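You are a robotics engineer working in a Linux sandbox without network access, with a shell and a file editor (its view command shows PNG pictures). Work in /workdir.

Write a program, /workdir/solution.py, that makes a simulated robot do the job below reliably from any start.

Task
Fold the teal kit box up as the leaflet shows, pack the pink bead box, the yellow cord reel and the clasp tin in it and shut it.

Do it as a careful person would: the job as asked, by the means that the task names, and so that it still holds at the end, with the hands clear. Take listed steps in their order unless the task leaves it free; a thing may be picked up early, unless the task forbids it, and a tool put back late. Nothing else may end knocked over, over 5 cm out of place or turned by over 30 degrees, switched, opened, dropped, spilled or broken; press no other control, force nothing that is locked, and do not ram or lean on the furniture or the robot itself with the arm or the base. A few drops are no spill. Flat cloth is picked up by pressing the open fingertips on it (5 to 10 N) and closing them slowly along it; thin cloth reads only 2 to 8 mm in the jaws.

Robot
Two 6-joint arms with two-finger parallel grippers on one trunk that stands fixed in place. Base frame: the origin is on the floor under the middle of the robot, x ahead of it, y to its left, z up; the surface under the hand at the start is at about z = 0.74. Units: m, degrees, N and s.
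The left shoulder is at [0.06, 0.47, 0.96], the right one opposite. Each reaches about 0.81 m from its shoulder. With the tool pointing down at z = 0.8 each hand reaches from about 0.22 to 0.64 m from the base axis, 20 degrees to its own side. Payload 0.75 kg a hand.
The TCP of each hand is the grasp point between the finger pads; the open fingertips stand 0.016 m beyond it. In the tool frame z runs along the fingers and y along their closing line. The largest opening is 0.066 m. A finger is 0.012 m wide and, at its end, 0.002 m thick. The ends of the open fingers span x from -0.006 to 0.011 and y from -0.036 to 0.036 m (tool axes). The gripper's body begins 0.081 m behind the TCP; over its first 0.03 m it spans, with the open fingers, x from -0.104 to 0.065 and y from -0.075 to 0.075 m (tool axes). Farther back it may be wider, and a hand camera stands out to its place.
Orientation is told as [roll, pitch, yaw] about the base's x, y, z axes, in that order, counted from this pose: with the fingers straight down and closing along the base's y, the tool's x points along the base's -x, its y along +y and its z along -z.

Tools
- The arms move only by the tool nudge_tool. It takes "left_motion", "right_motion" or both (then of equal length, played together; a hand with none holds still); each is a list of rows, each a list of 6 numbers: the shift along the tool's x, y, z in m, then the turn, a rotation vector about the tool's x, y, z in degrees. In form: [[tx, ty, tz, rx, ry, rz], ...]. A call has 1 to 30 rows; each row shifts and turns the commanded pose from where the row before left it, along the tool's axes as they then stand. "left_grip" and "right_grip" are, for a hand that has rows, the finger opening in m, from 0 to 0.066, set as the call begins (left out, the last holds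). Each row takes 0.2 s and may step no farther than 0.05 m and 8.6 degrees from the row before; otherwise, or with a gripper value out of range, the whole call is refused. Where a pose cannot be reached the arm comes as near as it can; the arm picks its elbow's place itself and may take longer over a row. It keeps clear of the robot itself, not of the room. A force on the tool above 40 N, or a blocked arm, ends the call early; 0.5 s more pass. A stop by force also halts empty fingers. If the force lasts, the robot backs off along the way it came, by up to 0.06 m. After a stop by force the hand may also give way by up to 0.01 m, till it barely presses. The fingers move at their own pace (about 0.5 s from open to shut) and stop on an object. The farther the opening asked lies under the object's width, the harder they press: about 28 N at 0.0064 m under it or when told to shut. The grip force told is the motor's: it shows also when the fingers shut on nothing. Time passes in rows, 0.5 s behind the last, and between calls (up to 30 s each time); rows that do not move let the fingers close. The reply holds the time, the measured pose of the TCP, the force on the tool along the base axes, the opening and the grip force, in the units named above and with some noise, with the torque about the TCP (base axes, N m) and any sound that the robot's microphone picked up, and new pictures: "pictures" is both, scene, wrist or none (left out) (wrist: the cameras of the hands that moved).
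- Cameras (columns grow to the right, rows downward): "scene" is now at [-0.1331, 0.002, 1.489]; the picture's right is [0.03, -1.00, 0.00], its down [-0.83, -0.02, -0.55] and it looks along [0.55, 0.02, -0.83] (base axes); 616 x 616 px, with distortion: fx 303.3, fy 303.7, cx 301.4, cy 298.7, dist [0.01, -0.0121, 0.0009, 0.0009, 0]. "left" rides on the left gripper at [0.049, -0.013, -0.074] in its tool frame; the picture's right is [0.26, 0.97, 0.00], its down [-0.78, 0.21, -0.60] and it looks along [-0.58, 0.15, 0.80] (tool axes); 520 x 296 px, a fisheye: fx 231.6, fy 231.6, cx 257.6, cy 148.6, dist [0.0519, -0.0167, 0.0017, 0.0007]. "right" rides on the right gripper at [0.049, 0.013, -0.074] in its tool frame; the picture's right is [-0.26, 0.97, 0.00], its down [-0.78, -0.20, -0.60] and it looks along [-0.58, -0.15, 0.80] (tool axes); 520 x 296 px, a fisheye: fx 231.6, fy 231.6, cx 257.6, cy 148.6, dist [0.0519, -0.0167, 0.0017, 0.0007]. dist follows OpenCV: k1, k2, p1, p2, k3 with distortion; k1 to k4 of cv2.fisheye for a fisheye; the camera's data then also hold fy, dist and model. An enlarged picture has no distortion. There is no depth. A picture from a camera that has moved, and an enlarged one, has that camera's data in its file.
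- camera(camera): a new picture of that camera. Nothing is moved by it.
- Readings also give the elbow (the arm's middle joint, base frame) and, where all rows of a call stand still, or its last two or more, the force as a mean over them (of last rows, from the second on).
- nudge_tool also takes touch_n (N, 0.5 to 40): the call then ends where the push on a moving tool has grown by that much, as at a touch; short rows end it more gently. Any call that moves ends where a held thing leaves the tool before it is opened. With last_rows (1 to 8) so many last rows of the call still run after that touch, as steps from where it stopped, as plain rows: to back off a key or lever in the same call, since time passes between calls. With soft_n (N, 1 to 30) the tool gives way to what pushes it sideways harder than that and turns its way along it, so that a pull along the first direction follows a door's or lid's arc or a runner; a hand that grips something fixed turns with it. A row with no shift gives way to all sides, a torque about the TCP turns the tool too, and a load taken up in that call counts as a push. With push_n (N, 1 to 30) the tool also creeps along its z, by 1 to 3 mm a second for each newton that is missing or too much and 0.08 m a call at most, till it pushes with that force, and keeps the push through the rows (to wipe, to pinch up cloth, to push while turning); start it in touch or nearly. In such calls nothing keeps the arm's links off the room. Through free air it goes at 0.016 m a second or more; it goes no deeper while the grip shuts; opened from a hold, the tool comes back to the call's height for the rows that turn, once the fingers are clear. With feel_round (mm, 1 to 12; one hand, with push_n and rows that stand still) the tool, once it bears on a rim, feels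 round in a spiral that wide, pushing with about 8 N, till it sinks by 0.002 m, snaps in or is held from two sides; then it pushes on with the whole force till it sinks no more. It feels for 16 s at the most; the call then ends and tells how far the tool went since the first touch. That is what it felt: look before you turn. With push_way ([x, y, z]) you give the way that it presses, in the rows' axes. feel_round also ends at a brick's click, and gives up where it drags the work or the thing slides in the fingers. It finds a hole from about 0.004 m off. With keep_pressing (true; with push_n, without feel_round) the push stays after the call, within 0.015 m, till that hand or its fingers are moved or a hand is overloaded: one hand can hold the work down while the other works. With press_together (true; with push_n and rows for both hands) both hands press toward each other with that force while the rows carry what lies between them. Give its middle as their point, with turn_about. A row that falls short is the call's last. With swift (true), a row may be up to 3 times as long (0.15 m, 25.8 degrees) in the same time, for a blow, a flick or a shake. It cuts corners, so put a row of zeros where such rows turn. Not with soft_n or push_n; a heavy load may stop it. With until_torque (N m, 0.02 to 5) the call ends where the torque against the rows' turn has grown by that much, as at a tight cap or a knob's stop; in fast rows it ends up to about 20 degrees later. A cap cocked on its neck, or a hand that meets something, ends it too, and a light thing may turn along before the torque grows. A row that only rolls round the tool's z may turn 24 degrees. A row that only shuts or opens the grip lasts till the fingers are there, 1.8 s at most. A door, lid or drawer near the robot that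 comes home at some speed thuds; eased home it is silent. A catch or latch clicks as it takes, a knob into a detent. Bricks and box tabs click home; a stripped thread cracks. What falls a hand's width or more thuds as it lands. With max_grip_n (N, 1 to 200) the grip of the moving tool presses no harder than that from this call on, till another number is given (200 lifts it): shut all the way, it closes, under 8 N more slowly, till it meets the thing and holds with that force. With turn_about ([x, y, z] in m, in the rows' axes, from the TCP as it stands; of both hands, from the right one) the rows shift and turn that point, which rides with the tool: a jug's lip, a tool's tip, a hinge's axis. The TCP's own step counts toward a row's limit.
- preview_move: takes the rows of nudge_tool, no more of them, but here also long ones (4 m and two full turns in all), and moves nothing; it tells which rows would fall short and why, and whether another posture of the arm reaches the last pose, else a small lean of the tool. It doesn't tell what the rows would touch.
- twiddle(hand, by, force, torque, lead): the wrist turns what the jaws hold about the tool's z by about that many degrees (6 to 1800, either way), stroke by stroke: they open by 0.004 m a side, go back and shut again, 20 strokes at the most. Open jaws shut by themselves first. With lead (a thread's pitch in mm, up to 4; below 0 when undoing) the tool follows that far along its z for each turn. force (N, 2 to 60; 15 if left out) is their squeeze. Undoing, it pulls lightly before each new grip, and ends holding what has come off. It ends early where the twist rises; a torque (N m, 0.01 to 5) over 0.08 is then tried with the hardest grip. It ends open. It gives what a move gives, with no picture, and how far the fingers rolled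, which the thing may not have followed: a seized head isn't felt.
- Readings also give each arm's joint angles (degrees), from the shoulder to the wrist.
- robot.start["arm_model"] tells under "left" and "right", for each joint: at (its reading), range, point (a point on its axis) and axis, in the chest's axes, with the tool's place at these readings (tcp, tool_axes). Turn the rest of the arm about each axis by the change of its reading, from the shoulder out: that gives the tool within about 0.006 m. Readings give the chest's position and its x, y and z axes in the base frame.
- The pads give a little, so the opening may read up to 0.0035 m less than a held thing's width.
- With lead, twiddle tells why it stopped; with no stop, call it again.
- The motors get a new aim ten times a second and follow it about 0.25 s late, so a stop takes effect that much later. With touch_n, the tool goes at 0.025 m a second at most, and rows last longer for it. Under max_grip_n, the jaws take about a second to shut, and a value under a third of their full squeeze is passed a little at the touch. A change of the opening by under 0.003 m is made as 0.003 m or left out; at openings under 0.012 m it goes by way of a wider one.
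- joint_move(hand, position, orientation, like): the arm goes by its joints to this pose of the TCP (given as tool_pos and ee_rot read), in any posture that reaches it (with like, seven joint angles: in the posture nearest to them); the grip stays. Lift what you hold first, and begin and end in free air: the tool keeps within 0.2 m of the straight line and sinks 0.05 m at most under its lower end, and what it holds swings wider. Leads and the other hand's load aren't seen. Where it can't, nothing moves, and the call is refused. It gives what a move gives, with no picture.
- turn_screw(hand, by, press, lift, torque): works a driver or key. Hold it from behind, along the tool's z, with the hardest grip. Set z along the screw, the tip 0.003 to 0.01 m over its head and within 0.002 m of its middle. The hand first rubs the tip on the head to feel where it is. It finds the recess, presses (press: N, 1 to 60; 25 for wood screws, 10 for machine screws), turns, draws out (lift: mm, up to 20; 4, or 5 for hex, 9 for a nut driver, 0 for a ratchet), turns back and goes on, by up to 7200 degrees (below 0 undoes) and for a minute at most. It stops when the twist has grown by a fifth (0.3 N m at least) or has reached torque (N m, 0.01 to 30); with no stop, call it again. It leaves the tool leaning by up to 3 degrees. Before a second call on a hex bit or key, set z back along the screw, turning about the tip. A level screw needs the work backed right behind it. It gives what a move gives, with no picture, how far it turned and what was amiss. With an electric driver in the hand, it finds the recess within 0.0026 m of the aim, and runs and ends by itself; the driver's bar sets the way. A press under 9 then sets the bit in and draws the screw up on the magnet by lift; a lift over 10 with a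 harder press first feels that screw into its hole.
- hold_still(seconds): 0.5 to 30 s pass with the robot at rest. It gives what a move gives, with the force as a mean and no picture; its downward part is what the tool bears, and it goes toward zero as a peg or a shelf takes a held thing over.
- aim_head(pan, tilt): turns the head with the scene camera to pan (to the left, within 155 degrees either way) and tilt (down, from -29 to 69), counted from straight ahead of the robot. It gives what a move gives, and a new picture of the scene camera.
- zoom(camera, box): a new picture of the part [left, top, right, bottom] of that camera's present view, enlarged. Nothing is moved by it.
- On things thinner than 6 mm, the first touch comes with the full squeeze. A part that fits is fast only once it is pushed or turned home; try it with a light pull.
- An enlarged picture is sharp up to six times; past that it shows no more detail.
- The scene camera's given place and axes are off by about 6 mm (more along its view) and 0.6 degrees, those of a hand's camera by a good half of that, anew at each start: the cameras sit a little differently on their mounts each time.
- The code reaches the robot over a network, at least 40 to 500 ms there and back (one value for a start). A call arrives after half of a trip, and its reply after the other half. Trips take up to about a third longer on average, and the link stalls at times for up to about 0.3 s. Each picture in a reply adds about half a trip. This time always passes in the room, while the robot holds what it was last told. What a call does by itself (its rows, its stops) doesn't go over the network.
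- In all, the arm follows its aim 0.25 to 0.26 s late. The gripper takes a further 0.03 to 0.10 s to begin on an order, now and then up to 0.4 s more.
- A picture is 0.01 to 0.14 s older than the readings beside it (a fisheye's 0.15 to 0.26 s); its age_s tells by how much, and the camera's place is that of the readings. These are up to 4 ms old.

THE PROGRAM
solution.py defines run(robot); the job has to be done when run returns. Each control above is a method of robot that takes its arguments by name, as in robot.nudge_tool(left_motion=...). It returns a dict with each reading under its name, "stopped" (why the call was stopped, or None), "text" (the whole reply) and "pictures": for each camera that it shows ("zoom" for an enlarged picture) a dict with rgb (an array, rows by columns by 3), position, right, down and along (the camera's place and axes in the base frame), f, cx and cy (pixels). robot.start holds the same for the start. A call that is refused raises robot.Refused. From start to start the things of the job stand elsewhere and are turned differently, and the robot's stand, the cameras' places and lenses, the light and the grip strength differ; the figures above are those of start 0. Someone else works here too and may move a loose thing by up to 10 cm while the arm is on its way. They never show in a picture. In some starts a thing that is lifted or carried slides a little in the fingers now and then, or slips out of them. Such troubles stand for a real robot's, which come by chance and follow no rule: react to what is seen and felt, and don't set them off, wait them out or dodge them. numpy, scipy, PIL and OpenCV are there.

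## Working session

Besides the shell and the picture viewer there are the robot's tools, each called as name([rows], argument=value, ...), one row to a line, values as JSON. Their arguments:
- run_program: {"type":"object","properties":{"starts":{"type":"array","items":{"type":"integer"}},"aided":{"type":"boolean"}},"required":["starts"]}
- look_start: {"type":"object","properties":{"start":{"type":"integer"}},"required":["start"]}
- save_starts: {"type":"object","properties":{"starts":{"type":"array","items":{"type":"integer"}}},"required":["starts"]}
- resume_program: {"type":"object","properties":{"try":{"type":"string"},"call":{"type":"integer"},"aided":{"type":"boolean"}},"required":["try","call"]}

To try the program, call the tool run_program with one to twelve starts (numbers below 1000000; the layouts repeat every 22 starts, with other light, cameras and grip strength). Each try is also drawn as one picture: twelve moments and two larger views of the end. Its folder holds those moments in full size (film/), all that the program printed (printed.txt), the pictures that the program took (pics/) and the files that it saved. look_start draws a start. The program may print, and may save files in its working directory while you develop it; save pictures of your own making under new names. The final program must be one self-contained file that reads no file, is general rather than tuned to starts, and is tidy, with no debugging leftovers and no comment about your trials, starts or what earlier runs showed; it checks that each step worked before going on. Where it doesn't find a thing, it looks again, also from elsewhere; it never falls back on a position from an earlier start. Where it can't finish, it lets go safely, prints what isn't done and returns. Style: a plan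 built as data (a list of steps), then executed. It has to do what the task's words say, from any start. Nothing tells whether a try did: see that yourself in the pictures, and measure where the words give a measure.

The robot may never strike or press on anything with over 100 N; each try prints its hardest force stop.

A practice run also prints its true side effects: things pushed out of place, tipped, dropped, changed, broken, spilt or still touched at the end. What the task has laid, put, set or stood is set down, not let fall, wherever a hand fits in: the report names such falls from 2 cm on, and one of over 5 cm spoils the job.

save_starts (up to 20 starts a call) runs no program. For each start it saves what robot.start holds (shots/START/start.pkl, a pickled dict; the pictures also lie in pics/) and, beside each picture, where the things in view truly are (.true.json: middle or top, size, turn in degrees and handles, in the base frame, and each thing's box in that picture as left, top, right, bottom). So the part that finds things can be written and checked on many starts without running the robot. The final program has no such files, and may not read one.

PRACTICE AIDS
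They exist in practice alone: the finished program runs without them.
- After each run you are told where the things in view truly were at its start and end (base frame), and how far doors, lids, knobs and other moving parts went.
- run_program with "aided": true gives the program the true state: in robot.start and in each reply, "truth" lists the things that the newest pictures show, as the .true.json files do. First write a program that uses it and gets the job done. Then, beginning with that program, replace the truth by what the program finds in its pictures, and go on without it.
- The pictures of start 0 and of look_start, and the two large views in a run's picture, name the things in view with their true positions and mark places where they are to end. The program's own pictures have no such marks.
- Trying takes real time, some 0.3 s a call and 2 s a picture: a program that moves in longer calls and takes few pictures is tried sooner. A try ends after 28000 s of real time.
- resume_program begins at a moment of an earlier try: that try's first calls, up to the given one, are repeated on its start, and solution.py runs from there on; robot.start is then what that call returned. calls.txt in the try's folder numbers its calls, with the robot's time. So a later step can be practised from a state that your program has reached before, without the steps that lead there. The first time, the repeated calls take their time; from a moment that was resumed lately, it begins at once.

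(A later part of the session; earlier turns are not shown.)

```bash
cd /workdir && cat dev3/p6_fold.py
```

```text
SHUT, AJAR, SPRUNG, LEANING, OPEN_WIDE = ({"back wall": wall, "lid": lid, "flap": flap} for wall, lid, flap in
                                          ((88, 93, 86), (82, 78, 80), (54, 52, 70), (49, 38, 70), (31, 0, 70)))


class Plane:
    """Poses of a hand whose fingers close across a crease.

    Each is told by the inner fingertip's place (out from the crease, up from the table),
    the hand's lean toward the box, and the opening."""

    def __init__(self, job, arm, origin, outward, leans):
        self.job, self.arm, self.origin, self.outward = job, arm, origin, outward
        self.flip = min((1, -1), key=lambda flip: strain(arm, [self.pose(0, 0, lean, 60, flip) for lean in leans]))

    def pose(self, out, up, lean, width=0.0, flip=None):
        flip = flip or self.flip
        axes = tool_axes(self.outward * sin(lean) - UP * cos(lean), -flip * self.outward)
        return tip_pose(self.origin + self.outward * out + UP * up, axes, flip * width / 2)

    def go(self, *points, **options):
        self.job.rig.move(self.arm, [self.pose(*point) for point in points], **options)

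    def check(self, point, complaint):
        if self.arm.pose()[0][2] > self.pose(*point)[0][2] + 8:
            raise Trouble(complaint)


def along(*legs):
    """The end of a chain of (length, angle) legs that starts at a crease, out from it and up from the table."""
    return np.array([0, THICK / 2]) + sum(length * np.array([cos(angle), sin(angle)]) for length, angle in legs)


def on_inner_wall(wall, top, inner, reach, off=1.5):
    return along((WALL, wall), (TOP, wall + top), (reach, wall + top + inner), (off, wall + top + inner - 90))


def on_lid(wall, lid, reach, off=1.5):
    return along((SIDE, wall), (reach, wall + lid), (off, wall + lid - 90))


def on_flap(lid, flap, reach, off):
    return along((SIDE, 90), (LID, 90 - lid), (reach, 90 - lid - flap), (off, 180 - lid - flap))


def planted_at(length, angle):
    """Where the inner fingertip stands so that the outer one just clears a panel's edge."""
    return np.clip(length * cos(angle) + 1.5 * sin(angle) + 5 - OPEN, -length, -4)


def stroke_legs(length, angle, start, lean, peak):
    """The legs of one stroke at a crease: (lean, opening) pairs, how far to squeeze past them, and how hard."""
    planted, depth = planted_at(length, angle), max(0, length * sin(angle) - 3)
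    last_depth = min(depth, length + planted * sin(lean) - 2.5)

    def width(now):
        sunk = depth + (last_depth - depth) * now / lean
        rise = -planted * sin(now) + 1.5 * cos(now) + sunk
        return np.sqrt(max(length**2 - rise**2, 0)) - planted * cos(now) - 1.5 * sin(now) - 0.12 * sunk

    if angle < 31:
        leans = np.linspace(start, lean, int((lean - start) / (3.5 if angle < 18 else 4.7)) + 1)[1:]
        closing = [(start, opening) for opening in np.linspace(OPEN, width(0) - 2, 4)]
        return [(closing + [(now, width(now) - 2) for now in leans], 5 if angle < 18 else 7, 7)]
    legs = [([(now, width(now)) for now in lean * np.linspace(first, last, 5)[1:]], 2, 10)
            for first, last in ((0, 0.4), (0.4, 0.75), (0.75, 1))]
    left = 180 - (peak if angle > 58 else 90 + lean)
    final = (1.5 - 1.5 * cos(left) - planted * sin(left)) / sin(lean + left)
    openings = np.linspace(width(lean), final, int(max(width(lean) - final, 0) / 11) + 2)
    return legs + [([(lean, (wide + narrow) / 2), (lean, narrow)], 1, 30 if angle > 58 else 12)
                   for wide, narrow in zip(openings, openings[1:])]


def stroke(job, plane, length, angle, start, lean, peak, homing):
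    """One fingertip holds the card down while the other levers the panel over; the panel springs part way back."""
    arm, planted, push = plane.arm, planted_at(length, angle), 19 if angle < 31 else 17
    job.rig.settle(arm, plane.pose(planted, 10, start, OPEN), grip=OPEN)
    plane.go((planted, THICK, start, OPEN), step=3, rest=0)
    plane.go((planted, THICK, start, OPEN), force=-push * UP, rest=2, push_n=push - 4)
    if np.linalg.norm(homing) > 6:
        homing = homing * min(1, 20 / np.linalg.norm(homing))
        plane.origin = plane.origin + np.r_[homing, 0]
        job.box = job.box.placed(*(job.box.middle[:2] + homing), job.box.turn)
        plane.go((planted, THICK, start, OPEN), force=-push * UP, step=6, rest=0)
    for points, squeeze, hardest in stroke_legs(length, angle, start, lean, peak):
        down = -UP @ plane.pose(0, 0, points[len(points) // 2][0])[1]
        plane.go(*[(planted, THICK, *point) for point in points], force=-push * UP, rest=0, push_n=push,
                 push_way=down.tolist(), grip=points[-1][1] - squeeze, max_grip_n=hardest)
        if arm.opening > points[-1][1] + 6:
            break
    hold = 8 if angle < 18 else 13
    light, first = push + hold - max(hold, arm.force[2]), min(OPEN, arm.opening + 4)
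    for opening in np.linspace(first, OPEN, int((73 - first) / 9) + 1):
        plane.go((planted, THICK, lean, opening), force=-light * UP, grip=opening, rest=0)
        light -= 0.6 * np.clip(arm.force[2] + 2 - hold, -3, 8)
    clear = max(25, length * sin(min(90, angle + 30)) + 15)
    plane.go((planted, 12, lean, OPEN), (planted, clear, lean, OPEN), grip=OPEN, rest=0)


def crease(job, panel, role, place, length, enough, peak=160, first_lean=23):
    """Bends a panel, stroke by stroke, till it rests at `enough` degrees or more."""
    arm, outward = getattr(job, role), PANELS[panel][2]
    tilts = itertools.cycle((-3, -3.6, -2.4, -4.3, -1.7, -5))
    job.park(*(other for other in job.arms if other is not arm))
    job.look()

    def plane():
        return Plane(job, arm, job.box.at(*place, 0), job.box.way(*outward), (0, 20, 45))

    def look_from_above(highest):
        job.rig.travel(arm, plane().pose(planted_at(length, job.box[panel]), 75, 0, OPEN))
        job.look({panel: (0, min(highest, 100))}, arm)

    def bent():
        """The panel's angle; small ones are hard to see, so they count from how it looked when it was flat."""
        return max(0, job.box[panel] - job.flat.get(panel, 0) * max(0, 1 - job.box[panel] / 40))

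    for count in range(12):
        if bent() >= enough:
            return
        if bent() > enough - 4:
            enough -= 1
        if job.lay(outward[0], 2.5 if count else 1) or not count:
            job.hover(arm, plane().pose(planted_at(length, bent()), 75, 0, OPEN))
            look_from_above(bent() + 55 if panel in job.flat else 12)
            job.flat.setdefault(panel, job.box[panel])
        angle = bent()
        lean = first_lean if angle < 3.5 else 42 if angle <= 58 else 38
        homing = (job.home(outward[0]) - job.box.state[:3])[:2] * (angle >= 5.5)
        stroke(job, plane(), length, angle, next(tilts) if angle < 5.5 else 0, lean, peak, homing)
        look_from_above(angle + 55)
    raise Trouble(f"the {panel} springs back to {job.box[panel]:.0f} degrees")


def press_side(job, arm, peak):
    """Pushes the far side over with a closed finger, well toward the floor, and lets it come back."""
    box = job.box
    axes = min((tool_axes(-UP, box.way(flip, 0)) for flip in (1, -1)), key=lambda axes: axes[:, 0] @ box.way(0, 1))

    def pose(angle, off=2.0):
        out, up = along((44, angle), (off, angle - 90))
        return tip_pose(box.at(HALF + out, 55, up), axes)

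    onward = box.way(-sin(peak), 0, cos(peak))
    job.approach(arm, pose(box["far side"], 18), 0)
    job.rig.move(arm, [pose(angle) for angle in np.linspace(box["far side"], peak, 7)], step=8, rest=0)
    for push in range(3, 28, 3):
        job.rig.move(arm, [pose(peak)], force=push * onward)
        if (pose(peak)[0] - arm.pose()[0]) @ onward < 0.7:
            break
    job.rig.move(arm, [pose(angle, off) for angle, off in ((145, 2), (130, 4), (110, 8), (90, 14), (85, 20))], step=10)
    job.rise(arm)


def set_far_side(job):
    """Over-bends the far side till it stands upright by itself, so that its ear will lie low under the wall's top."""
    job.look()
    job.lay(1, 1.5)
    job.park(job.front_arm)
    job.hold(job.back_arm, -110, 25)
    job.look()
    for peak in (152.5, 155, 158):
        if job.box["far side"] < 87:
            press_side(job, job.front_arm, peak)
            job.box = job.box.folded({"far front ear": -18, "far back ear": -18})
            job.look({"far side": (60, 100)}, job.front_arm)
    job.park(*job.arms)
    job.look({"far back ear": (-45, 0)})
    if job.box["far side"] < 82:
        raise Trouble("the far side does not stay up")


def fold_ear(job, arm, ear):
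    """Sweeps an ear round, low down, then squeezes it flat against its side so that it stays in."""
    box, (side, _, (_, end), _) = job.box, PANELS[ear]
    way, slope = PANELS[side][2][0], box[side]
    high = 51 * sin(slope) - 12.5
    root, inset = HALF + (high - 1.5) * cos(slope) / sin(slope), (high - 14) * cos(slope) / sin(slope)

    def flipped(flip, inward, outward, up, width, yaw=0):
        frame = box.axes @ rz(-way * end * yaw)
        axes = tool_axes(frame @ [0, -end * sin(30), -cos(30)], frame @ [-way * flip, 0, 0])
        return tip_pose(box.at(way * (root - inward), end * (83.2 + outward), up), axes, flip * width / 2)

    best = min((1, -1), key=lambda flip: strain(arm, [flipped(flip, 0, 38, high, 66), flipped(flip, 38, -38, high, 66)]))
    pose = functools.partial(flipped, best)

    def low(angle, behind=0):
        behind += np.interp(angle, [0, 50, 90], [1, 6, 7])
        reach, yaw = np.interp(angle, [0, 90], [47, 38]), np.interp(angle, [30, 90], [0, 20])
        return pose(reach * sin(angle) - behind * cos(angle) + 30 * cos(yaw) + inset,
                    reach * cos(angle) + behind * sin(angle) + 30 * sin(yaw), 14, 30, yaw)

    def upper(angle, behind):
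        return pose(38 * sin(angle) - behind * cos(angle), 38 * cos(angle) + behind * sin(angle), high, 54)

    first = min(box[ear], 80)
    job.approach(arm, low(first, 15 + inset), 30)
    job.rig.move(arm, [low(angle) for angle in np.linspace(first, 100, 6)], step=9, rest=0)
    job.rig.move(arm, [pose(50, 11, high - 12, 30, 14), pose(40, 8, high, 30)], step=9, rest=0)
    job.rig.move(arm, [upper(90, 7), upper(90, 7), upper(105, 6), upper(120, 5)], step=8, grip=54, rest=0)
    for width, outward in ((40, -20), (26, -30), (15, -36)):
        job.rig.move(arm, [pose(width - 1.5, outward, high, width)], grip=width, step=6)
    for width, outward in ((28, -27), (41, -14), (54, 4)):
        job.rig.move(arm, [pose(width - 1.5, outward, high, width)], grip=width, step=8, rest=0)
    job.rig.move(arm, [pose(46, 8, high, 54), pose(46, 8, 100, 54)])


def fold_ears(job, end, role, holder, y, lean):
    arm, ears = getattr(job, role), [f"{side} {end} ear" for side in ENDS.values()]
    for ear in ears:
        job.look({ear: (-45, 100)})
    job.lay(0, 1.5)
    job.park(arm)
    job.hold(getattr(job, holder), y, lean)
    job.look()
    for ear in ears * 2:
        if job.box[ear] < 78:
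            fold_ear(job, arm, ear)
            job.box = job.box.folded({ear: 88})
            job.look({PANELS[ear][0]: (30, 93)}, arm)
            job.look({ear: (-24, 100)}, arm)
    job.park(arm, getattr(job, holder))
    if min(job.box[ear] for ear in ears) < 78:
        raise Trouble(f"a {end} ear does not stay in")


def brace(job, arm):
    """Grips the near side and holds it upright, as a stop for the front wall."""
    box = job.box
    axes = max((tool_axes(box.way(0, sin(25), -cos(25)), box.way(way, 0)) for way in (1, -1)),
               key=lambda axes: axes[:, 0] @ box.way(0, 1))
    slope = box["near side"]
    leaning, upright = (tip_pose(box.at(-x, -42, 36), axes) for x in (HALF + 36 * cos(slope) / sin(slope), HALF - 3))
    job.approach(arm, leaning, 30)
    job.rig.move(arm, [leaning] * 3, grip=0)
    job.rig.move(arm, [leaning], force=-14 * UP, rest=0)
    job.rig.move(arm, [upright], step=4, force=-14 * UP)
    job.look({"near side": (84, 96)})


def front_plane(job):
    return Plane(job, job.front_arm, job.box.at(0, HALF, 0), job.box.way(0, 1), (0, -20, -38))


def lift_front(job):
    """Swings the front wall up from under the inner wall's edge, and lets it spring back half way."""
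    plane = front_plane(job)
    up = (12, 8, 14), (22, 13, 24), (36, 16, 28), (50, 19, 31), (64, 21, 33), (77, 23, 35), (89, 25, 37)
    back = (76, 20, 32), (62, 15, 25), (48, 10, 18), (36, 4, 10)
    job.approach(plane.arm, plane.pose(122, 14, -38), 0)
    plane.go((120, 4, -38), step=4)
    plane.go((107, 5, -38), *[(*on_inner_wall(*angles, 43), -38) for angles in up], step=9)
    plane.go(*[(*on_inner_wall(*angles, 43), -38) for angles in back], step=12)
    job.box = job.box.folded({"wall top": 8})
    job.look({"front wall": (0, 60), "inner wall": (9, 24)}, plane.arm)
    if job.box["front wall"] < 30:
        raise Trouble("the front wall did not come up")


def lock_front(job):
    """Stands the front wall up, rolls the inner wall over the ears and pushes its tabs home."""
    plane, now = front_plane(job), [job.box[name] for name in ("front wall", "wall top", "inner wall")]
    ready = plane.pose(*on_inner_wall(*now, 11, 22), -38, 30)
    if np.linalg.norm(plane.arm.pose()[0] - ready[0]) > 80:
        job.hover(plane.arm, ready)
    job.rig.settle(plane.arm, ready, grip=30)
    standing = [np.maximum(now, angles) for angles in (now, (60, 13, 18), (75, 15, 19), (91, 22, 24))]
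    plane.go(*[(*on_inner_wall(*angles, 11), -38, 30) for angles in standing], step=7)
    for top, inner, reach in ((45, 28, 11), (70, 30, 12), (88, 34, 14)):
        angles = np.maximum(now, (91, top, inner))
        push = 8 * (UP * cos(angles.sum()) - plane.outward * sin(angles.sum()))
        plane.go((*on_inner_wall(*angles, reach), -38, 30), step=3, force=push)
    for top, inner, reach, lean, outer in ((80, 48, 24, -22, 8), (84, 52, 34, -6, 4), (88, 54, 42, 10, 5)):
        out, up = on_inner_wall(90, top, inner, reach)
        width = (outer - out) / cos(lean)
        plane.go((out, up, lean, width), grip=width, step=4, turn=4)
    for width in (30, 23, 17, 11):
        plane.go((4 - width * cos(10), 18 - width * sin(10), 10, width), grip=width, step=3)
    plane.go(*[(-7, 16, 10, 11)] * 3, grip=0)
    plane.go(*[(-9, 16, -3, 11)] * 3, grip=0, turn=3)
    plane.go(*[(-9, 12, -3, 11)] * 3, force=-20 * UP, grip=0, max_grip_n=10)
    plane.go(*[(-14, 16, 0, 21)] * 2, grip=21)
    plane.go((-36, 14, 0, OPEN), (-36, 100, 0, OPEN), grip=OPEN)


def roll_front(job):
    if job.box["inner wall"] < 80:
        job.lay(0, 1.5)
        job.park(job.front_arm)
        brace(job, job.back_arm)
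        if job.box["front wall"] < 30:
            lift_front(job)
        lock_front(job)
        job.rig.move(job.back_arm, [job.back_arm.pose(job.back_arm.goal)] * 3, grip=25, force=-8 * UP)
        job.park(*job.arms)
    upright = {f"{end} {part}": 90 for end in ENDS.values() for part in ("side", "front ear")}
    job.box = job.box.folded({**upright, "wall top": 90, "inner wall": 90})
    job.look({"front wall": (39, 93)})
    if job.box["front wall"] < 82:
        job.box = job.box.folded({"wall top": 52, "inner wall": 40})
        job.look({"far side": (75, 90), "near side": (75, 90)})
        job.look({"front wall": (30, 75), "inner wall": (9, 70)})
        raise Trouble("the inner wall's tabs did not take")
    job.box = job.box.folded({"front wall": 90})


def lid_plane(job):
    return Plane(job, job.back_arm, job.box.at(0, -HALF, 0), job.box.way(0, -1), (0, -20, -48))


def lift_by_wing(job):
    """Lifts the lid by its near wing till the back wall's crease leaves room for a finger under it."""
    arm, box = job.back_arm, job.box
    origin, outward = box.at(-82 - 26 * cos(box["near wing"]), -HALF, 0), box.way(0, -1)

    def flipped(flip, angle, up=0):
        out, high = on_lid(0.9 * angle, 0.1 * angle, 64, -26)
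        lean = 0.4 * angle - 10
        axes = tool_axes(outward * sin(lean) - UP * cos(lean), box.way(flip, 0))
        return tip_pose(origin + outward * out + UP * (high + up), axes)

    pose = functools.partial(flipped, min((1, -1), key=lambda flip: strain(arm, [flipped(flip, 0), flipped(flip, 50)])))
    job.approach(arm, pose(0), 26)
    job.rig.move(arm, [pose(0)] * 4, grip=0, max_grip_n=10)
    job.rig.move(arm, [pose(angle) for angle in (5, 10, 25, 30, 47, 52)], step=8)
    job.rig.move(arm, [pose(angle) for angle in (40, 30, 22)], step=10)
    job.rig.move(arm, [pose(22)] * 3, grip=26)
    job.rig.move(arm, [pose(22, 50)])
    job.look({"back wall": (0, 24)}, arm)


def sweep_reach(angle):
    return np.interp(angle, [20, 70, 102], [151, 146, 122])


def stand_lid_up(job, plane, width):
    """Goes under the lid with a finger and swings it up till the back wall stands."""
    wall, lid = job.box["back wall"], job.box["lid"]
    job.approach(plane.arm, plane.pose(*on_lid(wall, lid, 188, 22), -48, width), width)
    plane.go((*on_lid(wall, lid, 152, 22), -48, width))
    bent = max(lid, 0) + 8
    plane.go(*[(*on_lid(angle, bent, sweep_reach(angle + bent)), -48, width) for angle in np.linspace(wall - 3, 92, 9)],
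             step=15)


def raise_back(job):
    job.look({"back wall": (0, 45)})
    if job.box["back wall"] > 22:
        return
    job.lay(0, 2)
    job.park(job.back_arm)
    job.hold(job.front_arm, 10, 25)
    job.look()
    if job.box["back wall"] < 8:
        lift_by_wing(job)
    if job.box["back wall"] < 8:
        raise Trouble("the lid does not stay off the table")
    plane = lid_plane(job)
    stand_lid_up(job, plane, 0)
    plane.go(*[(*on_lid(angle, 0, sweep_reach(angle)), -48) for angle in (85, 75, 65, 55, 45, 35, 22)])
    plane.go((*on_lid(22, 0, 190), -48))
    job.box = job.box.folded({"back wall": 33})
    job.park(*job.arms)
    job.look({"back wall": (0, 45)})
    if job.box["back wall"] <= 22:
        raise Trouble("the back wall did not come up")


def find_lid(job):
    """Looks for the box with its lid in any state; tells whether it lies so low that the sides' top edges show."""
    job.foldings = [SHUT, AJAR, SPRUNG, LEANING, OPEN_WIDE]
    view = job.find_box(16)
    if job.box["lid"] < AJAR["lid"]:
        job.look({"back wall": (24, 66), "lid": (0, 66)})
        return False
    return min(shown(job.box.folded(SHUT), view, f"{end} side") for end in ENDS.values()) > 0.65


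def fork(angle):
    """One fingertip on the lid and the other behind the back wall."""
    out, up = on_lid(90, angle, 50)
    return out, up, -np.degrees(np.arccos((1 - out) / 62)), 62


def flap_plane(job):
    return Plane(job, job.front_arm, job.box.at(0, -HALF, 0), job.box.way(0, 1), (0, -20, -45))


def bring_lid_over(job):
    """With the box held by its front wall, swings the lid over till its wings are inside."""
    job.press(job.front_arm, front_plane(job).pose(-7, 55, -45), 16, 0)
    job.look()
    holder, back = front_plane(job), lid_plane(job)
    stand_lid_up(job, back, 62)
    back.go(*[(*on_lid(90, angle, 36 / sin(angle)), -48, 62) for angle in (20, 26, 34, 46)], step=8)
    for angle in (52, 57, 60):
        job.rig.settle(back.arm, back.pose(*fork(angle)), step=6)
    holder.go((4, 66, -45), (48, 70, -45), step=12)
    job.box = job.box.folded({"back wall": 90, "lid": 60})
    job.look({"lid": (45, 72)})
    if job.box["lid"] < 52:
        raise Trouble("the lid does not come over")
    return back


def tuck_flap(job, back):
    """One hand lowers the lid and backs its hinge while the other steers the flap in behind the front wall."""
    front, lid, flap = flap_plane(job), job.box["lid"], job.box["flap"]
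    lag = np.clip(60 - lid, -4, 4)
    front.go((*on_flap(lid, flap, 25, 20), -45))
    front.go(*[(*on_flap(lid, angle, 25, 3), -45) for angle in np.linspace(flap, 112, 4)], step=5, force=-3 * front.outward)
    for angle in np.linspace(lid, 79, 7)[1:]:
        back.go(fork(angle + lag), force=-3 * UP - 3 * back.outward)
        front.go((*on_flap(angle, 114, 25, 3), -45), step=5, force=-4 * front.outward - UP)
    job.rig.settle(back.arm, back.pose(*fork(83 + lag)), force=-5 * UP)
    front.go((186, 72, -45), (188, 114, -45), (148, 114, -45), (148, 92, -45), step=12)
    for height in (80, 66):
        front.go((148, height, -45), step=4, force=-2 * UP)
        front.check((148, height, -45), "the lid catches on a wall")
    out, up, lean, width = fork(79)
    back.go((out + 25, up + 26, lean, width), step=8)


def press_lid(job):
    front = flap_plane(job)
    for height in (66, 58, 53):
        front.go((148, height, -45), step=4, force=-3 * UP)
    front.check((148, 51, -45), "the lid does not go down")
    front.go((148, 75, -45), step=12)


def leave_lid(job):
    """Draws each hand back to its own side, where the lid cannot catch on it if it springs open."""
    for plane, point in ((flap_plane(job), (230, 120, -45)), (lid_plane(job), (205, 100, -48, 62))):
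        if at_work(plane.arm):
            with contextlib.suppress(Trouble):
                plane.go(point, step=15)
    job.box = job.box.folded(SPRUNG)
    job.park(job.back_arm, job.front_arm)


def shut(job):
    if find_lid(job):
        return
    try:
        if job.box["lid"] < AJAR["lid"]:
            tuck_flap(job, bring_lid_over(job))
        else:
            job.approach(job.front_arm, flap_plane(job).pose(148, 125, -45), 0)
        press_lid(job)
    finally:
        leave_lid(job)
    job.rig.take(job.rig.robot.hold_still(seconds=3))
    if not find_lid(job):
        raise Trouble("the lid does not stay down between the sides")
```

```bash
cd /workdir && cat dev3/p1_core.py; for s in 20 10; do grep -n "stroke\|force at" runs/083_start$s/log.txt | head -60; done
```

```text
import contextlib
import functools
import itertools

import cv2
import numpy as np
from scipy import ndimage
from scipy.optimize import least_squares
from scipy.signal import fftconvolve
from scipy.spatial.transform import Rotation

TABLE = 740.0
UP = np.array([0.0, 0.0, 1.0])
DOWN_POSE = np.diag([-1.0, 1.0, -1.0])
FLANGE = np.array([[0.0, 0.0, 1.0], [0.0, 1.0, 0.0], [-1.0, 0.0, 0.0]])
UPPER_ARM, FOREARM, HAND = np.array([60.0, 0.0, 300.0]), 300.0, 200.0
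JOINT_LOW = np.array([-170.0, -100.0, 6.0, -170.0, 8.0, -170.0])
JOINT_HIGH = np.array([170.0, 68.0, 175.0, 170.0, 123.0, 170.0])
STIFFNESS = np.array([2.6, 4.3, 4.2, 0.57, 1.4, 0.3])
SAG = np.array([0.0, 3.3, 1.5, 4.0, 2.7, 0.0])
SLACK = np.array([0.0, 0.2, 0.05, 0.0, 0.0, 0.0])
FRICTION = np.array([0.17, 0.22, 0.2, 0.12, 0.2, 0.12])
FRICTION_GAIN = np.array([0.0, 0.53, 0.4, 0.0, 0.0, 0.0])
TIP_X, TIP_Z, OPEN = 4.0, 16.0, 66.0


class Trouble(Exception):
    """A step cannot go on as planned."""


def sin(deg):
    return np.sin(np.radians(deg))


def cos(deg):
    return np.cos(np.radians(deg))


def atan(y, x):
    return np.degrees(np.arctan2(y, x))


def unit(v):
    v = np.asarray(v, float)
    return v / np.linalg.norm(v)


def rx(deg):
    c, s = cos(deg), sin(deg)
    return np.array([[1, 0, 0], [0, c, -s], [0, s, c]])


def ry(deg):
    c, s = cos(deg), sin(deg)
    return np.array([[c, 0, s], [0, 1, 0], [-s, 0, c]])


def rz(deg):
    c, s = cos(deg), sin(deg)
    return np.array([[c, -s, 0], [s, c, 0], [0, 0, 1]])


def turn_of(vector):
    return Rotation.from_rotvec(vector, degrees=True).as_matrix()


def vector_of(matrix):
    return Rotation.from_matrix(matrix).as_rotvec(degrees=True)


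def tool_axes(along, closing):
    z = unit(along)
    y = unit(closing - z * (closing @ z))
    return np.column_stack([np.cross(y, z), y, z])


def tip_pose(point, axes, side=0.0):
    """The tool's pose that puts a fingertip, `side` mm along the closing line, at `point`."""
    return point - axes @ [TIP_X, side, TIP_Z], axes


def between(a, b, shift, turn):
    """Poses from a (left out) to b in steps of at most `shift` mm and `turn` degrees."""
    swing = vector_of(a[1].T @ b[1])
    n = int(max(np.linalg.norm(b[0] - a[0]) / shift, np.linalg.norm(swing) / turn)) + 1
    return [(a[0] + (b[0] - a[0]) * k / n, a[1] @ turn_of(swing * k / n)) for k in range(1, n + 1)]


def rows_along(poses):
    return [np.r_[a[1].T @ (b[0] - a[0]) / 1000, vector_of(a[1].T @ b[1])].tolist() for a, b in zip(poses, poses[1:])]


class Arm:
    """Kinematics of one arm, its calibration, and how its soft joints trail their command."""

    def __init__(self, name):
        self.name = name
        self.sign = 1.0 if name == "right" else -1.0
        self.shoulder = np.array([60.0, -470.0 * self.sign, 960.0])
        self.cal = np.zeros(24)  # errors of the joints' zeros, the camera's pose and the arm's pose; the joints' play
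        self.way = np.zeros(6)
        self.bias = np.zeros(6)
        self.pressing = None

    def chain(self, q):
        upper = rz(self.sign * q[0]) @ ry(q[1])
        fore = upper @ ry(q[2] - 90)
        rolled = fore @ rx(self.sign * q[3])
        hand = rolled @ ry(q[4]) @ rx(self.sign * q[5])
        elbow = self.shoulder + upper @ UPPER_ARM
        wrist = elbow + fore[:, 0] * FOREARM
        axes = [self.sign * UP, upper[:, 1], upper[:, 1], self.sign * fore[:, 0], rolled[:, 1], self.sign * hand[:, 0]]
        points = [self.shoulder, self.shoulder, elbow, wrist, wrist, wrist]
        return (wrist + hand[:, 0] * HAND, hand @ FLANGE), np.array(axes), np.array(points)

    def forward(self, q):
        return self.chain(q)[0]

    def inverse(self, pose):
        d = pose[0] - HAND * pose[1][:, 2] - self.shoulder
        span, upper = np.linalg.norm(d), np.linalg.norm(UPPER_ARM)
        if span >= upper + FOREARM:
            raise Trouble(f"a pose is out of the {self.name} arm's reach")
        heading, slope = atan(d[1], d[0]), atan(d[2], np.hypot(d[0], d[1]))
        rise = slope + np.degrees(np.arccos((upper**2 + span**2 - FOREARM**2) / (2 * upper * span)))
        fall = np.degrees(np.arccos((FOREARM**2 + span**2 - upper**2) / (2 * FOREARM * span))) - slope
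        lean = atan(UPPER_ARM[2], UPPER_ARM[0]) - rise
        m = (rz(heading) @ ry(fall)).T @ pose[1] @ FLANGE.T
        bend = np.degrees(np.arccos(np.clip(m[0, 0], -1, 1)))
        return np.array([self.sign * heading, lean, fall - lean + 90, self.sign * atan(m[1, 0], -m[2, 0]),
                         bend, self.sign * atan(m[0, 1], m[0, 2])])

    def read(self, reply):
        self.told = (1000 * np.array(reply[self.name + "_tool_pos"]),
                     Rotation.from_euler("xyz", reply[self.name + "_ee_rot"], degrees=True).as_matrix() @ DOWN_POSE)
        self.q = np.delete(reply[self.name + "_joint angles"], 2)
        self.force = np.array(reply[self.name + "_wrist_force"])
        self.opening = 1000 * reply[self.name + "_opening"]
        try:
            finer = self.inverse(self.told)
        except Trouble:
            return
        if abs(finer - self.q).max() < 2:
            self.q = finer

    def pose(self, q=None, cal=None):
        """Where the tool truly is at these joint readings."""
        cal = self.cal if cal is None else cal
        p, axes = self.forward((self.q if q is None else q) + cal[:6])
        tilt = turn_of(cal[15:18])
        return self.shoulder + cal[12:15] + tilt @ (p - self.shoulder), tilt @ axes

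    def solve(self, pose):
        """The joint readings at which the tool truly has this pose."""
        tilt = turn_of(self.cal[15:18])
        p = self.shoulder + (pose[0] - self.shoulder - self.cal[12:15]) @ tilt
        q = self.inverse((p, tilt.T @ pose[1])) - self.cal[:6]
        if (q < JOINT_LOW).any() or (q > JOINT_HIGH).any():
            raise Trouble(f"a pose lies beyond the {self.name} arm's joint limits {q.round()}")
        return q

    def tip(self, side=0.0):
        p, axes = self.pose()
        return p + axes @ [TIP_X, side, TIP_Z]

    def torques(self, q, force, offset=(0.0, 0.0, 0.0)):
        """Joint torques (N m) with which a point of the tool exerts a force."""
        (p, tool), axes, points = self.chain(q)
        return np.cross(axes, p + tool @ offset - points) @ force / 1000

    def aim(self, q, force=None):
        """The command that brings the joints to q, the fingertips pressing with `force`."""
        step = q - self.goal
        moved = abs(step) > 0.05
        self.way = np.where(moved, np.sign(step), self.way)
        self.goal = np.where(moved, q, self.goal)
        load = SAG * self.torques(q, UP, (0.0, 0.0, -0.7 * HAND))
        if force is not None:
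            load += self.torques(q, force, (TIP_X, 0, TIP_Z)) / STIFFNESS
        return q + SLACK + load + self.way * (FRICTION + FRICTION_GAIN * abs(load)) + self.bias


class Rig:
    """Both arms, moved through true poses (mm, base frame)."""

    def __init__(self, robot):
        self.robot = robot
        self.arms = {name: Arm(name) for name in ("left", "right")}
        self.squeezes = 0
        self.take(robot.start)
        for arm in self.arms.values():
            self.forget(arm)

    def take(self, reply):
        self.reply = reply
        self.squeezes += "would meet the robot's body" in reply["text"]
        for arm in self.arms.values():
            arm.read(reply)
        return reply

    @staticmethod
    def forget(arm):
        arm.goal, arm.way, arm.bias = arm.q.copy(), np.zeros(6), np.zeros(6)
        arm.command = arm.forward(arm.aim(arm.q, -arm.force[2] * UP))

    def travel(self, arm, pose):
        """A free move by the joints, after which the commanded pose is known exactly."""
        arm.goal, arm.bias, arm.pressing = arm.q.copy(), np.zeros(6), None
        q = arm.aim(arm.solve(pose))
        p, axes = arm.forward(q)
        angles = Rotation.from_matrix(axes @ DOWN_POSE).as_euler("xyz", degrees=True)
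        try:
            self.take(self.robot.joint_move(hand=arm.name, position=(p / 1000).tolist(), orientation=angles.tolist(),
                                            like=np.insert(q, 2, 0.0).tolist()))
        except self.robot.Refused as refusal:
            self.forget(arm)
            raise Trouble(str(refusal)) from refusal
        arm.command = p, axes
        if self.reply["stopped"]:
            self.forget(arm)
            raise Trouble(self.reply["stopped"])

    def send(self, arm, commands, grip=None, **options):
        """Plays commanded joint angles as rows; returns why it was stopped, if it was."""
        poses = [arm.command]
        for q in commands:
            poses += between(poses[-1], arm.forward(q), 48, 8.4)
        rows = rows_along(poses)
        if grip is not None:
            options[arm.name + "_grip"] = float(np.clip(grip, 0, OPEN)) / 1000
        for first in range(0, len(rows), 30):
            self.take(self.robot.nudge_tool(**{arm.name + "_motion": rows[first:first + 30]}, **options))
            if self.reply["stopped"]:
                self.forget(arm)
                return self.reply["stopped"]
            if "out of reach" in self.reply["text"]:
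                self.forget(arm)
                return "the arm fell short of a pose"
        arm.command = poses[-1]

    def move(self, arm, poses, step=20.0, turn=7.0, force=None, rest=1, laden=False, **options):
        """Leads the tool through true poses, in rows of `step` mm and `turn` degrees."""
        path = [arm.pose(arm.goal)]
        for pose in poses:
            path += between(path[-1], pose, step, turn)
        joints = [arm.solve(pose) for pose in path[1:]]
        arm.pressing = None if force is None else (joints[-1], force)
        for _ in range(3):
            commands = [arm.aim(q, force) for q in joints]
            stop = self.send(arm, commands + commands[-1:] * rest, **options)
            if not stop:
                return
            if laden or "left the tool" not in stop:
                break
            for other in self.arms.values():
                if other is not arm and other.pressing:
                    self.forget(other)
                    self.send(other, [other.aim(*other.pressing)] * 2)
            joints = joints[int(np.argmin([np.linalg.norm(q - arm.q) for q in joints])):]
            if force is None and arm.opening > 50:
                self.travel(arm, arm.pose(joints[0]))
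        raise Trouble(stop)

    def slide(self, paths, push):
        """Leads both tools along their paths together, each pressing down on what it drags."""
        commands, ends = {}, {arm: arm.tip() + path[-1][0] - path[0][0] for arm, path in paths.items()}
        for arm, path in paths.items():
            force = push * (0.3 * unit(path[-1][0] - path[0][0]) - UP)
            commands[arm] = [arm.forward(arm.aim(arm.solve(pose), force)) for pose in path[1:] + path[-1:] * 2]
        for _ in range(3):
            rows = {arm.name + "_motion": rows_along([arm.command] + poses) for arm, poses in commands.items()}
            if self.take(self.robot.nudge_tool(**rows))["stopped"]:
                raise Trouble(self.reply["stopped"])
            for arm in paths:
                arm.command = place, axes = commands[arm][-1]
                behind = np.clip(ends[arm] - arm.tip(), -10, 10) * [1, 1, 0]
                commands[arm] = [(place + part * behind, axes) for part in (0.5, 1, 1)]

    def settle(self, arm, pose, **options):
        """Goes to a pose and trims away what the joints' friction and give leave."""
        self.move(arm, [pose], **options)
        target = arm.solve(pose)
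        for _ in range(2):
            now = arm.pose()
            if np.linalg.norm((now[0] - pose[0]) * [1, 1, 0.6]) < 1.2 and np.linalg.norm(vector_of(now[1].T @ pose[1])) < 0.6:
                break
            error = target - arm.q
            arm.bias += error * np.where(error * arm.way > 0, 0.9, 0.3)
            arm.goal = arm.q.copy()
            self.send(arm, [arm.aim(target, options.get("force"))] * 2)
19:   stroke l z1.9 1 6
24:   stroke l z1.5 12 17 25 11 6 -2
26:   stroke l z2.3 1 36 26 12 5 4 -2
28:   stroke l z1.0 2 30 25 5 7 -2
36:   stroke l z1.3 0 29 23 17 10 -2
38:   stroke l z1.3 1 29 22 0 4 -2
40:   stroke l z1.1 2 29 18 10 13 12 -1
42:   stroke l z1.5 2 17 15 17 15 18 18 18 15 10 16 10 12 10 10 -2
49:   stroke l z0.9 2 32 26 8
55:   stroke l z1.4 1 6
60:   stroke l z1.2 2 30 23 24 2 6 -2
63:   stroke l z1.6 2 6
69:   stroke l z1.4 0 5
21:   stroke l z3.8 6 19 28 3 8 -2
23:   stroke l z4.5 7 22 29 14 0 -2
29:   stroke l z3.9 2 27 22 16 13 -1
31:   stroke l z3.7 4 25 16 21 6 3 -2
33:   stroke l z3.9 2 23 15 11 12 10 -2
35:   stroke l z4.1 4 21 16 19 18 16 17 16 16 14 9 12 7 11 11 -2
43:   stroke l z3.4 1 33 19 11 7 -2
45:   stroke l z3.6 2 26 17 8 8 -2
47:   stroke l z3.4 2 28 20 7 6 -2
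49:   stroke l z3.5 5 23 22 11 10 10 -2
51:   stroke l z3.4 6 20 13 20 19 19 18 18 12 14 9 13 10 10 11 -2
53:   stroke l z3.6 4 21 12 14 22 20 20 19 18 13 9 11 10 10 10 -2
96:   stroke r z1.9 1 30 16 12 10 -2
98:   stroke r z1.5 2 31 16 14 8 3 -2
100:   stroke r z1.8 2 30 17 17 12 11 10 -2
102:   stroke r z1.6 2 29 25 20 18 20 18 14 15 7 14 9 12 -2
104:   stroke r z1.7 2 29 17 18 14 22 21 20 14 12 10 11 11 10 10 -2
106:   stroke r z1.6 2 26 24 19 19 17 16 22 17 14 14 10 12 6 9 12 -4
115:   stroke r z2.8 2 6
121:   stroke r z2.7 2 6
127:   stroke r z2.9 1 5
132:   stroke r z2.7 8 19 25 12 4 -2
134:   stroke r z1.7 2 35 16 25 6 7 -2
136:   stroke r z1.8 2 32 17 18 13 11 9 -2
138:   stroke r z1.9 2 28 15 22 19 19 13 13 12 12 10 11 -2
140:   stroke r z2.0 1 30 15 16 22 20 19 22 21 16 10 10 9 10 11 -3
142:   stroke r z2.0 2 28 16 17 21 19 19 20 21 14 12 11 9 11 9 11 -3
150:   stroke r z2.2 1 36 26 14 4 -2
152:   stroke r z1.5 2 31 22 7 8 4 -2
154:   stroke r z1.3 1 31 16 18 14 10 14 13 -2
156:   stroke r z1.5 1 25 18 21 19 20 13 14 11 9 14 10 -2
```

```bash
cd /workdir && grep -n "^def stroke(" -A 26 tmp/whole_079b.py; cat dev3/dbg.py
```

```text
1042:def stroke(job, plane, length, angle, start, lean, peak, homing):
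1043-    """One fingertip holds the card down while the other levers the panel over; the panel springs part way back."""
1044-    arm, planted, push = plane.arm, planted_at(length, angle), 19 if angle < 31 else 17
1045-    job.rig.settle(arm, plane.pose(planted, 10, start, OPEN), grip=OPEN)
1046-    plane.go((planted, THICK, start, OPEN), step=3, rest=0)
1047-    plane.go((planted, THICK, start, OPEN), force=-push * UP, rest=0)
1048-    if np.linalg.norm(homing) > 6:
1049-        homing = homing * min(1, 20 / np.linalg.norm(homing))
1050-        plane.origin = plane.origin + np.r_[homing, 0]
1051-        job.box = job.box.placed(*(job.box.middle[:2] + homing), job.box.turn)
1052-        plane.go((planted, THICK, start, OPEN), force=-push * UP, step=6, rest=0)
1053-    for points, squeeze, hardest in stroke_legs(length, angle, start, lean, peak):
1054-        down = -UP @ plane.pose(0, 0, points[len(points) // 2][0])[1]
1055-        plane.go(*[(planted, THICK, *point) for point in points], force=-push * UP, rest=0, push_n=push,
1056-                 push_way=down.tolist(), grip=points[-1][1] - squeeze, max_grip_n=hardest)
1057-        if arm.opening > points[-1][1] + 6:
1058-            break
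1059-    light, first = push + 13 - max(13, arm.force[2]), min(OPEN, arm.opening + 4)
1060-    for opening in np.linspace(first, OPEN, int((73 - first) / 9) + 1):
1061-        plane.go((planted, THICK, lean, opening), force=-light * UP, grip=opening, rest=0)
1062-        light -= 0.6 * np.clip(arm.force[2] - 11, -3, 8)
1063-    clear = max(25, length * sin(min(90, angle + 30)) + 15)
1064-    plane.go((planted, 12, lean, OPEN), (planted, clear, lean, OPEN), grip=OPEN, rest=0)
1065-
1066-
1067-def crease(job, panel, role, place, length, enough, peak=160, first_lean=23):
1068-    """Bends a panel, stroke by stroke, till it rests at `enough` degrees or more."""
"""dev wrapper: logs truth against estimates, saves the job's state before every step so that a resumed try goes on from there"""
import sys,pickle,glob,time,io,traceback,importlib; sys.path.insert(0,'/workdir/dev3')
import whole as W
from whole import *
np.set_printoptions(precision=1,suppress=True,linewidth=200)
def log(*a):
    with open('log.txt','a') as f: print(*a,file=f)
W.print=lambda *a:log('##',*a)
SKIP=('t:','left_','right_','chest','head','left joints','right joints','stops so far','hardest')
S={'truth':None,'job':None}
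PIV={'':(0,0),' right side':(-86.6,0),' left side':(86.6,0),' front wall':(0,86.6),' back wall':(0,-86.6)}
def short(n): return ''.join(w[0] for w in n.split()) if ' ' in n else n
def truth_box(T):
    T={t['name'][12:]:t for t in T if t['name'].startswith('teal kit box')}; k=[n for n in PIV if n in T]
    if len(k)<2: return None,{}
    X=np.array([PIV[n] for n in k]); Y=np.array([T[n].get('pivot',T[n]['centre'])[:2] for n in k])*1000
    x=X-X.mean(0); y=Y-Y.mean(0); yaw=atan((x[:,0]*y[:,1]-x[:,1]*y[:,0]).sum(),(x*y).sum()); c=Y.mean(0)-rz(yaw)[:2,:2]@X.mean(0)
    far,near=('left','right') if cos(yaw)>0 else ('right','left')
    return np.r_[c,yaw],{n.strip().replace(far,'far').replace(near,'near').replace('lid wing','wing').replace('lid flap','flap'):t['now'] for n,t in T.items() if 'now' in t}
class Spy:
    def __init__(s,robot): s.r=robot; s.start=robot.start; s.Refused=robot.Refused; s.t=robot.start['t']; s.last=robot.start
    def __getattr__(s,name):
        f=getattr(s.r,name)
        def g(**k):
            r=f(**k)
            if 't' in r: s.t=r['t']; s.last=r
            if r.get('truth'):
                if name=='zoom' or not S['truth']: S['truth']=r['truth']
                else: S['truth']=list({t['name']:t for t in S['truth']+r['truth']}.values())
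            if S.get('forces') and name=='nudge_tool': log('  #%d'%s.r._n,*[f"{h[0]} {1000*np.array(r[h+'_tool_pos'])} F{np.round(r[h+'_wrist_force'])}" for h in('left','right')])
            if name in('nudge_tool','joint_move'):
                for l in r['text'].split('\n'):
                    if l.strip() not in('','taken') and not l.startswith(SKIP) and 'so far' not in l and not l.startswith('picture'): log('    > #%d'%s.r._n,l[:130])
            return r
        return g
def report(tag,box,moved=()):
    rb=S['robot']; o=f"{tag} #{rb.r._n} {box.state[:3]}"; place,A=truth_box(S['truth'] or [])
    if place is not None: d=box.state[:3]-place; d[2]=(d[2]+180)%360-180; o+=f" err {d}"
    for n in NAMES[1:]:
        if n in moved or abs(box[n]-A.get(n,box[n]))>4: o+=f" {short(n)}={box[n]:.0f}"+(f"({A[n]:.0f})" if n in A else '')
    log(o)
def hook(owner,name,after):
    f=getattr(owner,name)
    def g(*a,**k):
        r=f(*a,**k); after(r,*a,**k); return r
    setattr(owner,name,g)
_align=W.align
def align2(*a,**k):
    r=_align(*a,**k); S['fits']=r[-1]; return r
W.align=align2
_track=W.Eyes.track
def track(e,box,moved,arm=None):
    S['views']=[]; t=time.time()
    try: r=_track(e,box,moved,arm)
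    except Trouble: log('   track failed',S['fits']); raise
    finally:
        if S.get('keep'): pickle.dump((box.state,moved,[(np.uint8(v.raw),v.pose,v.focal,v.centre,v.fisheye) for v in S['views']],truth_box(S['truth'] or [])),open('tr_%04d.pkl'%S['robot'].r._n,'wb'))
    report('   look '+'/'.join('%.0f'%(100*f) for f in S['fits']),r,moved); return r
W.Eyes.track=track
hook(W.View,'__init__',lambda r,v,p:(setattr(v,'raw',p['rgb']),S.setdefault('views',[]).append(v)))
hook(W.Eyes,'find_box',lambda r,*a:report('   find',r[0]))
hook(W.Eyes,'calibrate',lambda r,*a:(report('   cal',r[0]),log('   fits',np.sort(r[1])[[0,7,14,-1]]*100,'bounds',S['job'].near,S['job'].foot,S['job'].ends)))
def items(r,job,view,*names):
    T={t['name']:t for t in S['truth'] or []}
    log('   items #%d'%S['robot'].r._n,*[f"{n.split()[-1]} "+('?' if n in r else f"{job.items[n][0][:2]}")+(f" err {job.items[n][0][:2]-1000*np.array(T[n]['centre'][:2])} z{1000*T[n]['centre'][2]-740:.0f}"+(f" {(job.items[n][1]-T[n]['yaw']+90)%180-90:.0f}deg" if 'bead' in n else '') if n in T and n in job.items else '') for n in names])
hook(W.Job,'notice',items)
hook(W,'best_way',lambda r,*a:log('   way',r[0].name,np.r_[r[1:3]],r[3][:2],round(r[4])))
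class P(pickle.Pickler):
    def persistent_id(s,o): return 'robot' if isinstance(o,Spy) else None
class U(pickle.Unpickler):
    def persistent_load(s,k): return S['robot']
def save(job,index):
    b=io.BytesIO(); reply=job.rig.reply; job.rig.reply=None; P(b).dump(job); job.rig.reply=reply; rb=S['robot']
    pickle.dump((rb.t,rb.last['left_tool_pos']+rb.last['right_tool_pos'],index,b.getvalue()),open('job_%04d.pkl'%rb.r._n,'wb'))
def restore(robot):
    p=robot.start['left_tool_pos']+robot.start['right_tool_pos']; best=None
    for f in sorted(glob.glob('/workdir/runs/*/job_*.pkl'))[::-1][:600]:
        t,q,i,b=pickle.load(open(f,'rb'))
        if abs(t-robot.start['t'])<1.1 and np.allclose(p,q,atol=3e-3): log('resumed',f); job=U(io.BytesIO(b)).load(); job.rig.__dict__.setdefault('squeezes',0); job.__dict__.setdefault('flat',{}); [a.__dict__.setdefault('pressing',None) for a in job.arms]; job.rig.take(robot.start); return job,i
    raise SystemExit('no state')
def main(robot,until=99,keep=True,first=None,before=None):
    rb=S['robot']=Spy(robot); S['keep']=keep; t0=time.time()
    try:
        job,i0=restore(robot) if robot.start['t']>0 else (W.Job(rb),0); S['job']=job
        if before: before(job)
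        for i,step in list(enumerate(W.PLAN))[i0 if first is None else first:until]:
            job.rig.take(rb.hold_still(seconds=.5)); save(job,i); log(f'=== {i} {step[0]} #{robot._n} t={rb.t:.0f} real={time.time()-t0:.0f}')
            if not W.carry_out(job,*step): log('GAVE UP'); break
        else: job.rig.take(rb.hold_still(seconds=.5)); save(job,i+1); log(f'=== end #{robot._n} t={rb.t:.0f} real={time.time()-t0:.0f}')
    except Exception as e: log('CRASH',[(f.name,f.lineno) for f in traceback.extract_tb(e.__traceback__)][1:],repr(e)[:200])
def verbose(keys,split=0):
    """log fingers, force and true angles after every Plane.go"""
    f=W.Plane.go
    def go(s,*pts,**k):
        parts=[pts] if not split or len(set(pts))==1 else [pts[i:i+split] for i in range(0,len(pts),split)]
        for p in parts:
            try: f(s,*p,**{**k,'pictures':'wrist'})
            finally:
                a=s.arm; w=a.opening; u=s.outward; g=lambda p:np.array([(p-s.origin)@u,p[2]-TABLE]); R=a.pose()[1]; A=truth_box(S['robot'].last.get('truth',[])+[t for t in S['truth'] if 'now' not in t or t['name'][12:] in PIV])[1]
                A={t['name'][13:]:t['now'] for t in S['robot'].last.get('truth',[]) if 'now' in t}
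                log(f"  #{S['robot'].r._n} aim {np.array(p[-1][:2])} f1={g(a.tip(s.flip*w/2))} f2={g(a.tip(-s.flip*w/2))} a={atan(R[:,2]@u,-R[2,2]):.0f} w={w:.0f} F={np.round([a.force@u,a.force[2]])}",' '.join(f'{short(n)}={A[n]:.0f}' for n in keys if n in A),*[g(1000*np.array(t['pivot'])) for t in S['robot'].last.get('truth',[]) if t['name']=='teal kit box '+keys[0]])
    W.Plane.go=go
def trace(keys,*inside):
    """log tip (box frame), force and true angles after every move made within these functions"""
    f=W.Rig.move
    def move(s,arm,*a,**k):
        if sys._getframe(1).f_code.co_name not in inside: return f(s,arm,*a,**k)
        try: f(s,arm,*a,**{**k,'pictures':'wrist'})
        finally:
            B=S['job'].box; A={t['name'][13:]:t['now'] for t in S['robot'].last.get('truth',[]) if 'now' in t}
            log(f"  #{S['robot'].r._n} tip {B.local(arm.tip())} w={arm.opening:.0f} F={np.round(arm.force@B.axes)}",' '.join(f'{short(n)}={A[n]:.0f}' for n in keys if n in A))
    W.Rig.move=move
hook(W,'shown',lambda r,*a:log('   misfit %.2f'%r))
_slide=W.Rig.slide
def slide(s,paths,push):
    t0={a:a.tip() for a in paths}; _slide(s,paths,push)
    log('   slide',*[f"{a.name} want {(p[-1][0]-p[0][0])[:2]} got {(a.tip()-t0[a])[:2]}" for a,p in paths.items()],'goal',S['job'].box.state[:2]+0)
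W.Rig.slide=slide
_stroke=W.stroke
def stroke(job,plane,length,angle,*a):
    g=W.Plane.go; F=[]
    def go(s,*p,**k):
        try: g(s,*p,**k)
        finally: F.append((s.arm.force[2],s.arm.tip(s.flip*s.arm.opening/2)[2]-TABLE))
    W.Plane.go=go
    try: _stroke(job,plane,length,angle,*a)
    finally: W.Plane.go=g; log('   stroke',plane.arm.name[0],'z%.1f'%(F[1][1] if len(F)>1 else 99),' '.join('%.0f'%f for f,_ in F))
W.stroke=stroke
```

```bash
cd /workdir && for s in 7 ; do grep -n "stroke\|force at\|===" runs/083_start$s/log.txt | head -120; done; ls runs | grep -E "^(079|08)"
```

```text
1:=== 0 find and measure the blank #3 t=2 real=4
7:=== 1 clear the work area #72 t=73 real=141
13:=== 2 loosen the inner wall #92 t=101 real=176
18:   stroke l z3.7 7 23 25 11 3 -2
20:   stroke l z4.7 6 22 26 9 2 5 -2
22:   stroke l z2.9 2 33 25 7 6 -2
24:   stroke l z2.9 1 31 16 24 6 8 -2
27:=== 3 fold the far side up #163 t=202 real=329
30:   stroke l z3.0 1 27 23 16 10 -2
32:   stroke l z3.1 3 25 16 7 7 -2
34:   stroke l z3.0 3 26 24 8 7 10 -1
36:   stroke l z3.3 7 20 14 19 15 18 20 16 14 9 11 15 12 10 10 -2
39:=== 4 fold the near side up #226 t=289 real=455
44:   stroke l z2.3 1 30 19 10 7 -3
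46:   stroke l z2.5 1 33 23 5 4 -2
48:   stroke l z2.7 0 31 24 12 12 12 -1
50:   stroke l z2.5 3 25 13 20 19 20 19 20 13 10 10 9 11 11 11 -1
52:   stroke l z2.5 4 22 15 20 20 21 17 17 11 10 9 10 11 10 -1
54:   stroke l z2.8 2 22 14 16 22 20 20 22 20 12 11 8 10 10 10 -2
57:=== 5 set the far side upright #352 t=447 real=675
63:=== 6 fold the front ears in #383 t=486 real=705
72:=== 7 fold the back ears in #430 t=543 real=741
83:=== 8 check that the work area is clear #496 t=628 real=793
86:=== 9 fold the front wall up and lock the inner wall #498 t=630 real=796
93:=== 10 fold the far wing up #543 t=699 real=839
96:   stroke r z1.3 1 30 13 13 7 8 -2
98:   stroke r z1.3 1 27 18 2 9 -2
100:   stroke r z1.7 4 23 17 15 12 12 8 -2
102:   stroke r z1.5 1 26 15 16 18 17 12 16 11 14 9 13 -2
104:   stroke r z1.8 2 20 23 19 18 17 17 16 17 13 17 9 12 6 8 -2
106:   stroke r z1.5 3 26 25 20 19 17 17 17 18 9 14 14 8 12 8 -1
109:=== 11 fold the near wing up #648 t=834 real=905
115:   stroke r z1.9 0 4
121:   stroke r z2.0 1 5
127:   stroke r z1.8 1 6
132:   stroke r z2.0 2 32 16 14 5 -3
134:   stroke r z1.8 1 29 19 9 6 -2
136:   stroke r z1.7 2 34 21 6 7 5 -2
138:   stroke r z1.8 4 25 17 20 17 13 17 15 13 10 8 11 11 -1
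140:   stroke r z1.9 5 22 11 17 21 20 19 21 20 12 12 10 9 9 10 11 -1
142:   stroke r z1.8 3 25 14 18 20 20 20 20 22 8 13 11 10 10 10 10 -2
145:=== 12 fold the flap up #819 t=1038 real=1014
148:   stroke r z2.1 1 26 25 12 4 3 -1
151:   stroke r z2.8 1 6
156:   stroke r z2.1 5 22 26 11 3 -2
158:   stroke r z1.1 3 29 14 25 4 7 5 -2
160:   stroke r z1.3 1 26 16 20 20 19 19 18 15 10 10 10 11 11 12 -1
163:=== 13 fold the back wall up #898 t=1132 real=1068
079_start1
079_start12
079_start19
079_start2
079_start4
079_start5
079_start6
079_start7
080_start12
081_start2
082_start7
083_start10
083_start11
083_start13
083_start14
083_start15
083_start16
083_start18
083_start20
083_start21
083_start3
083_start7
083_start8
```

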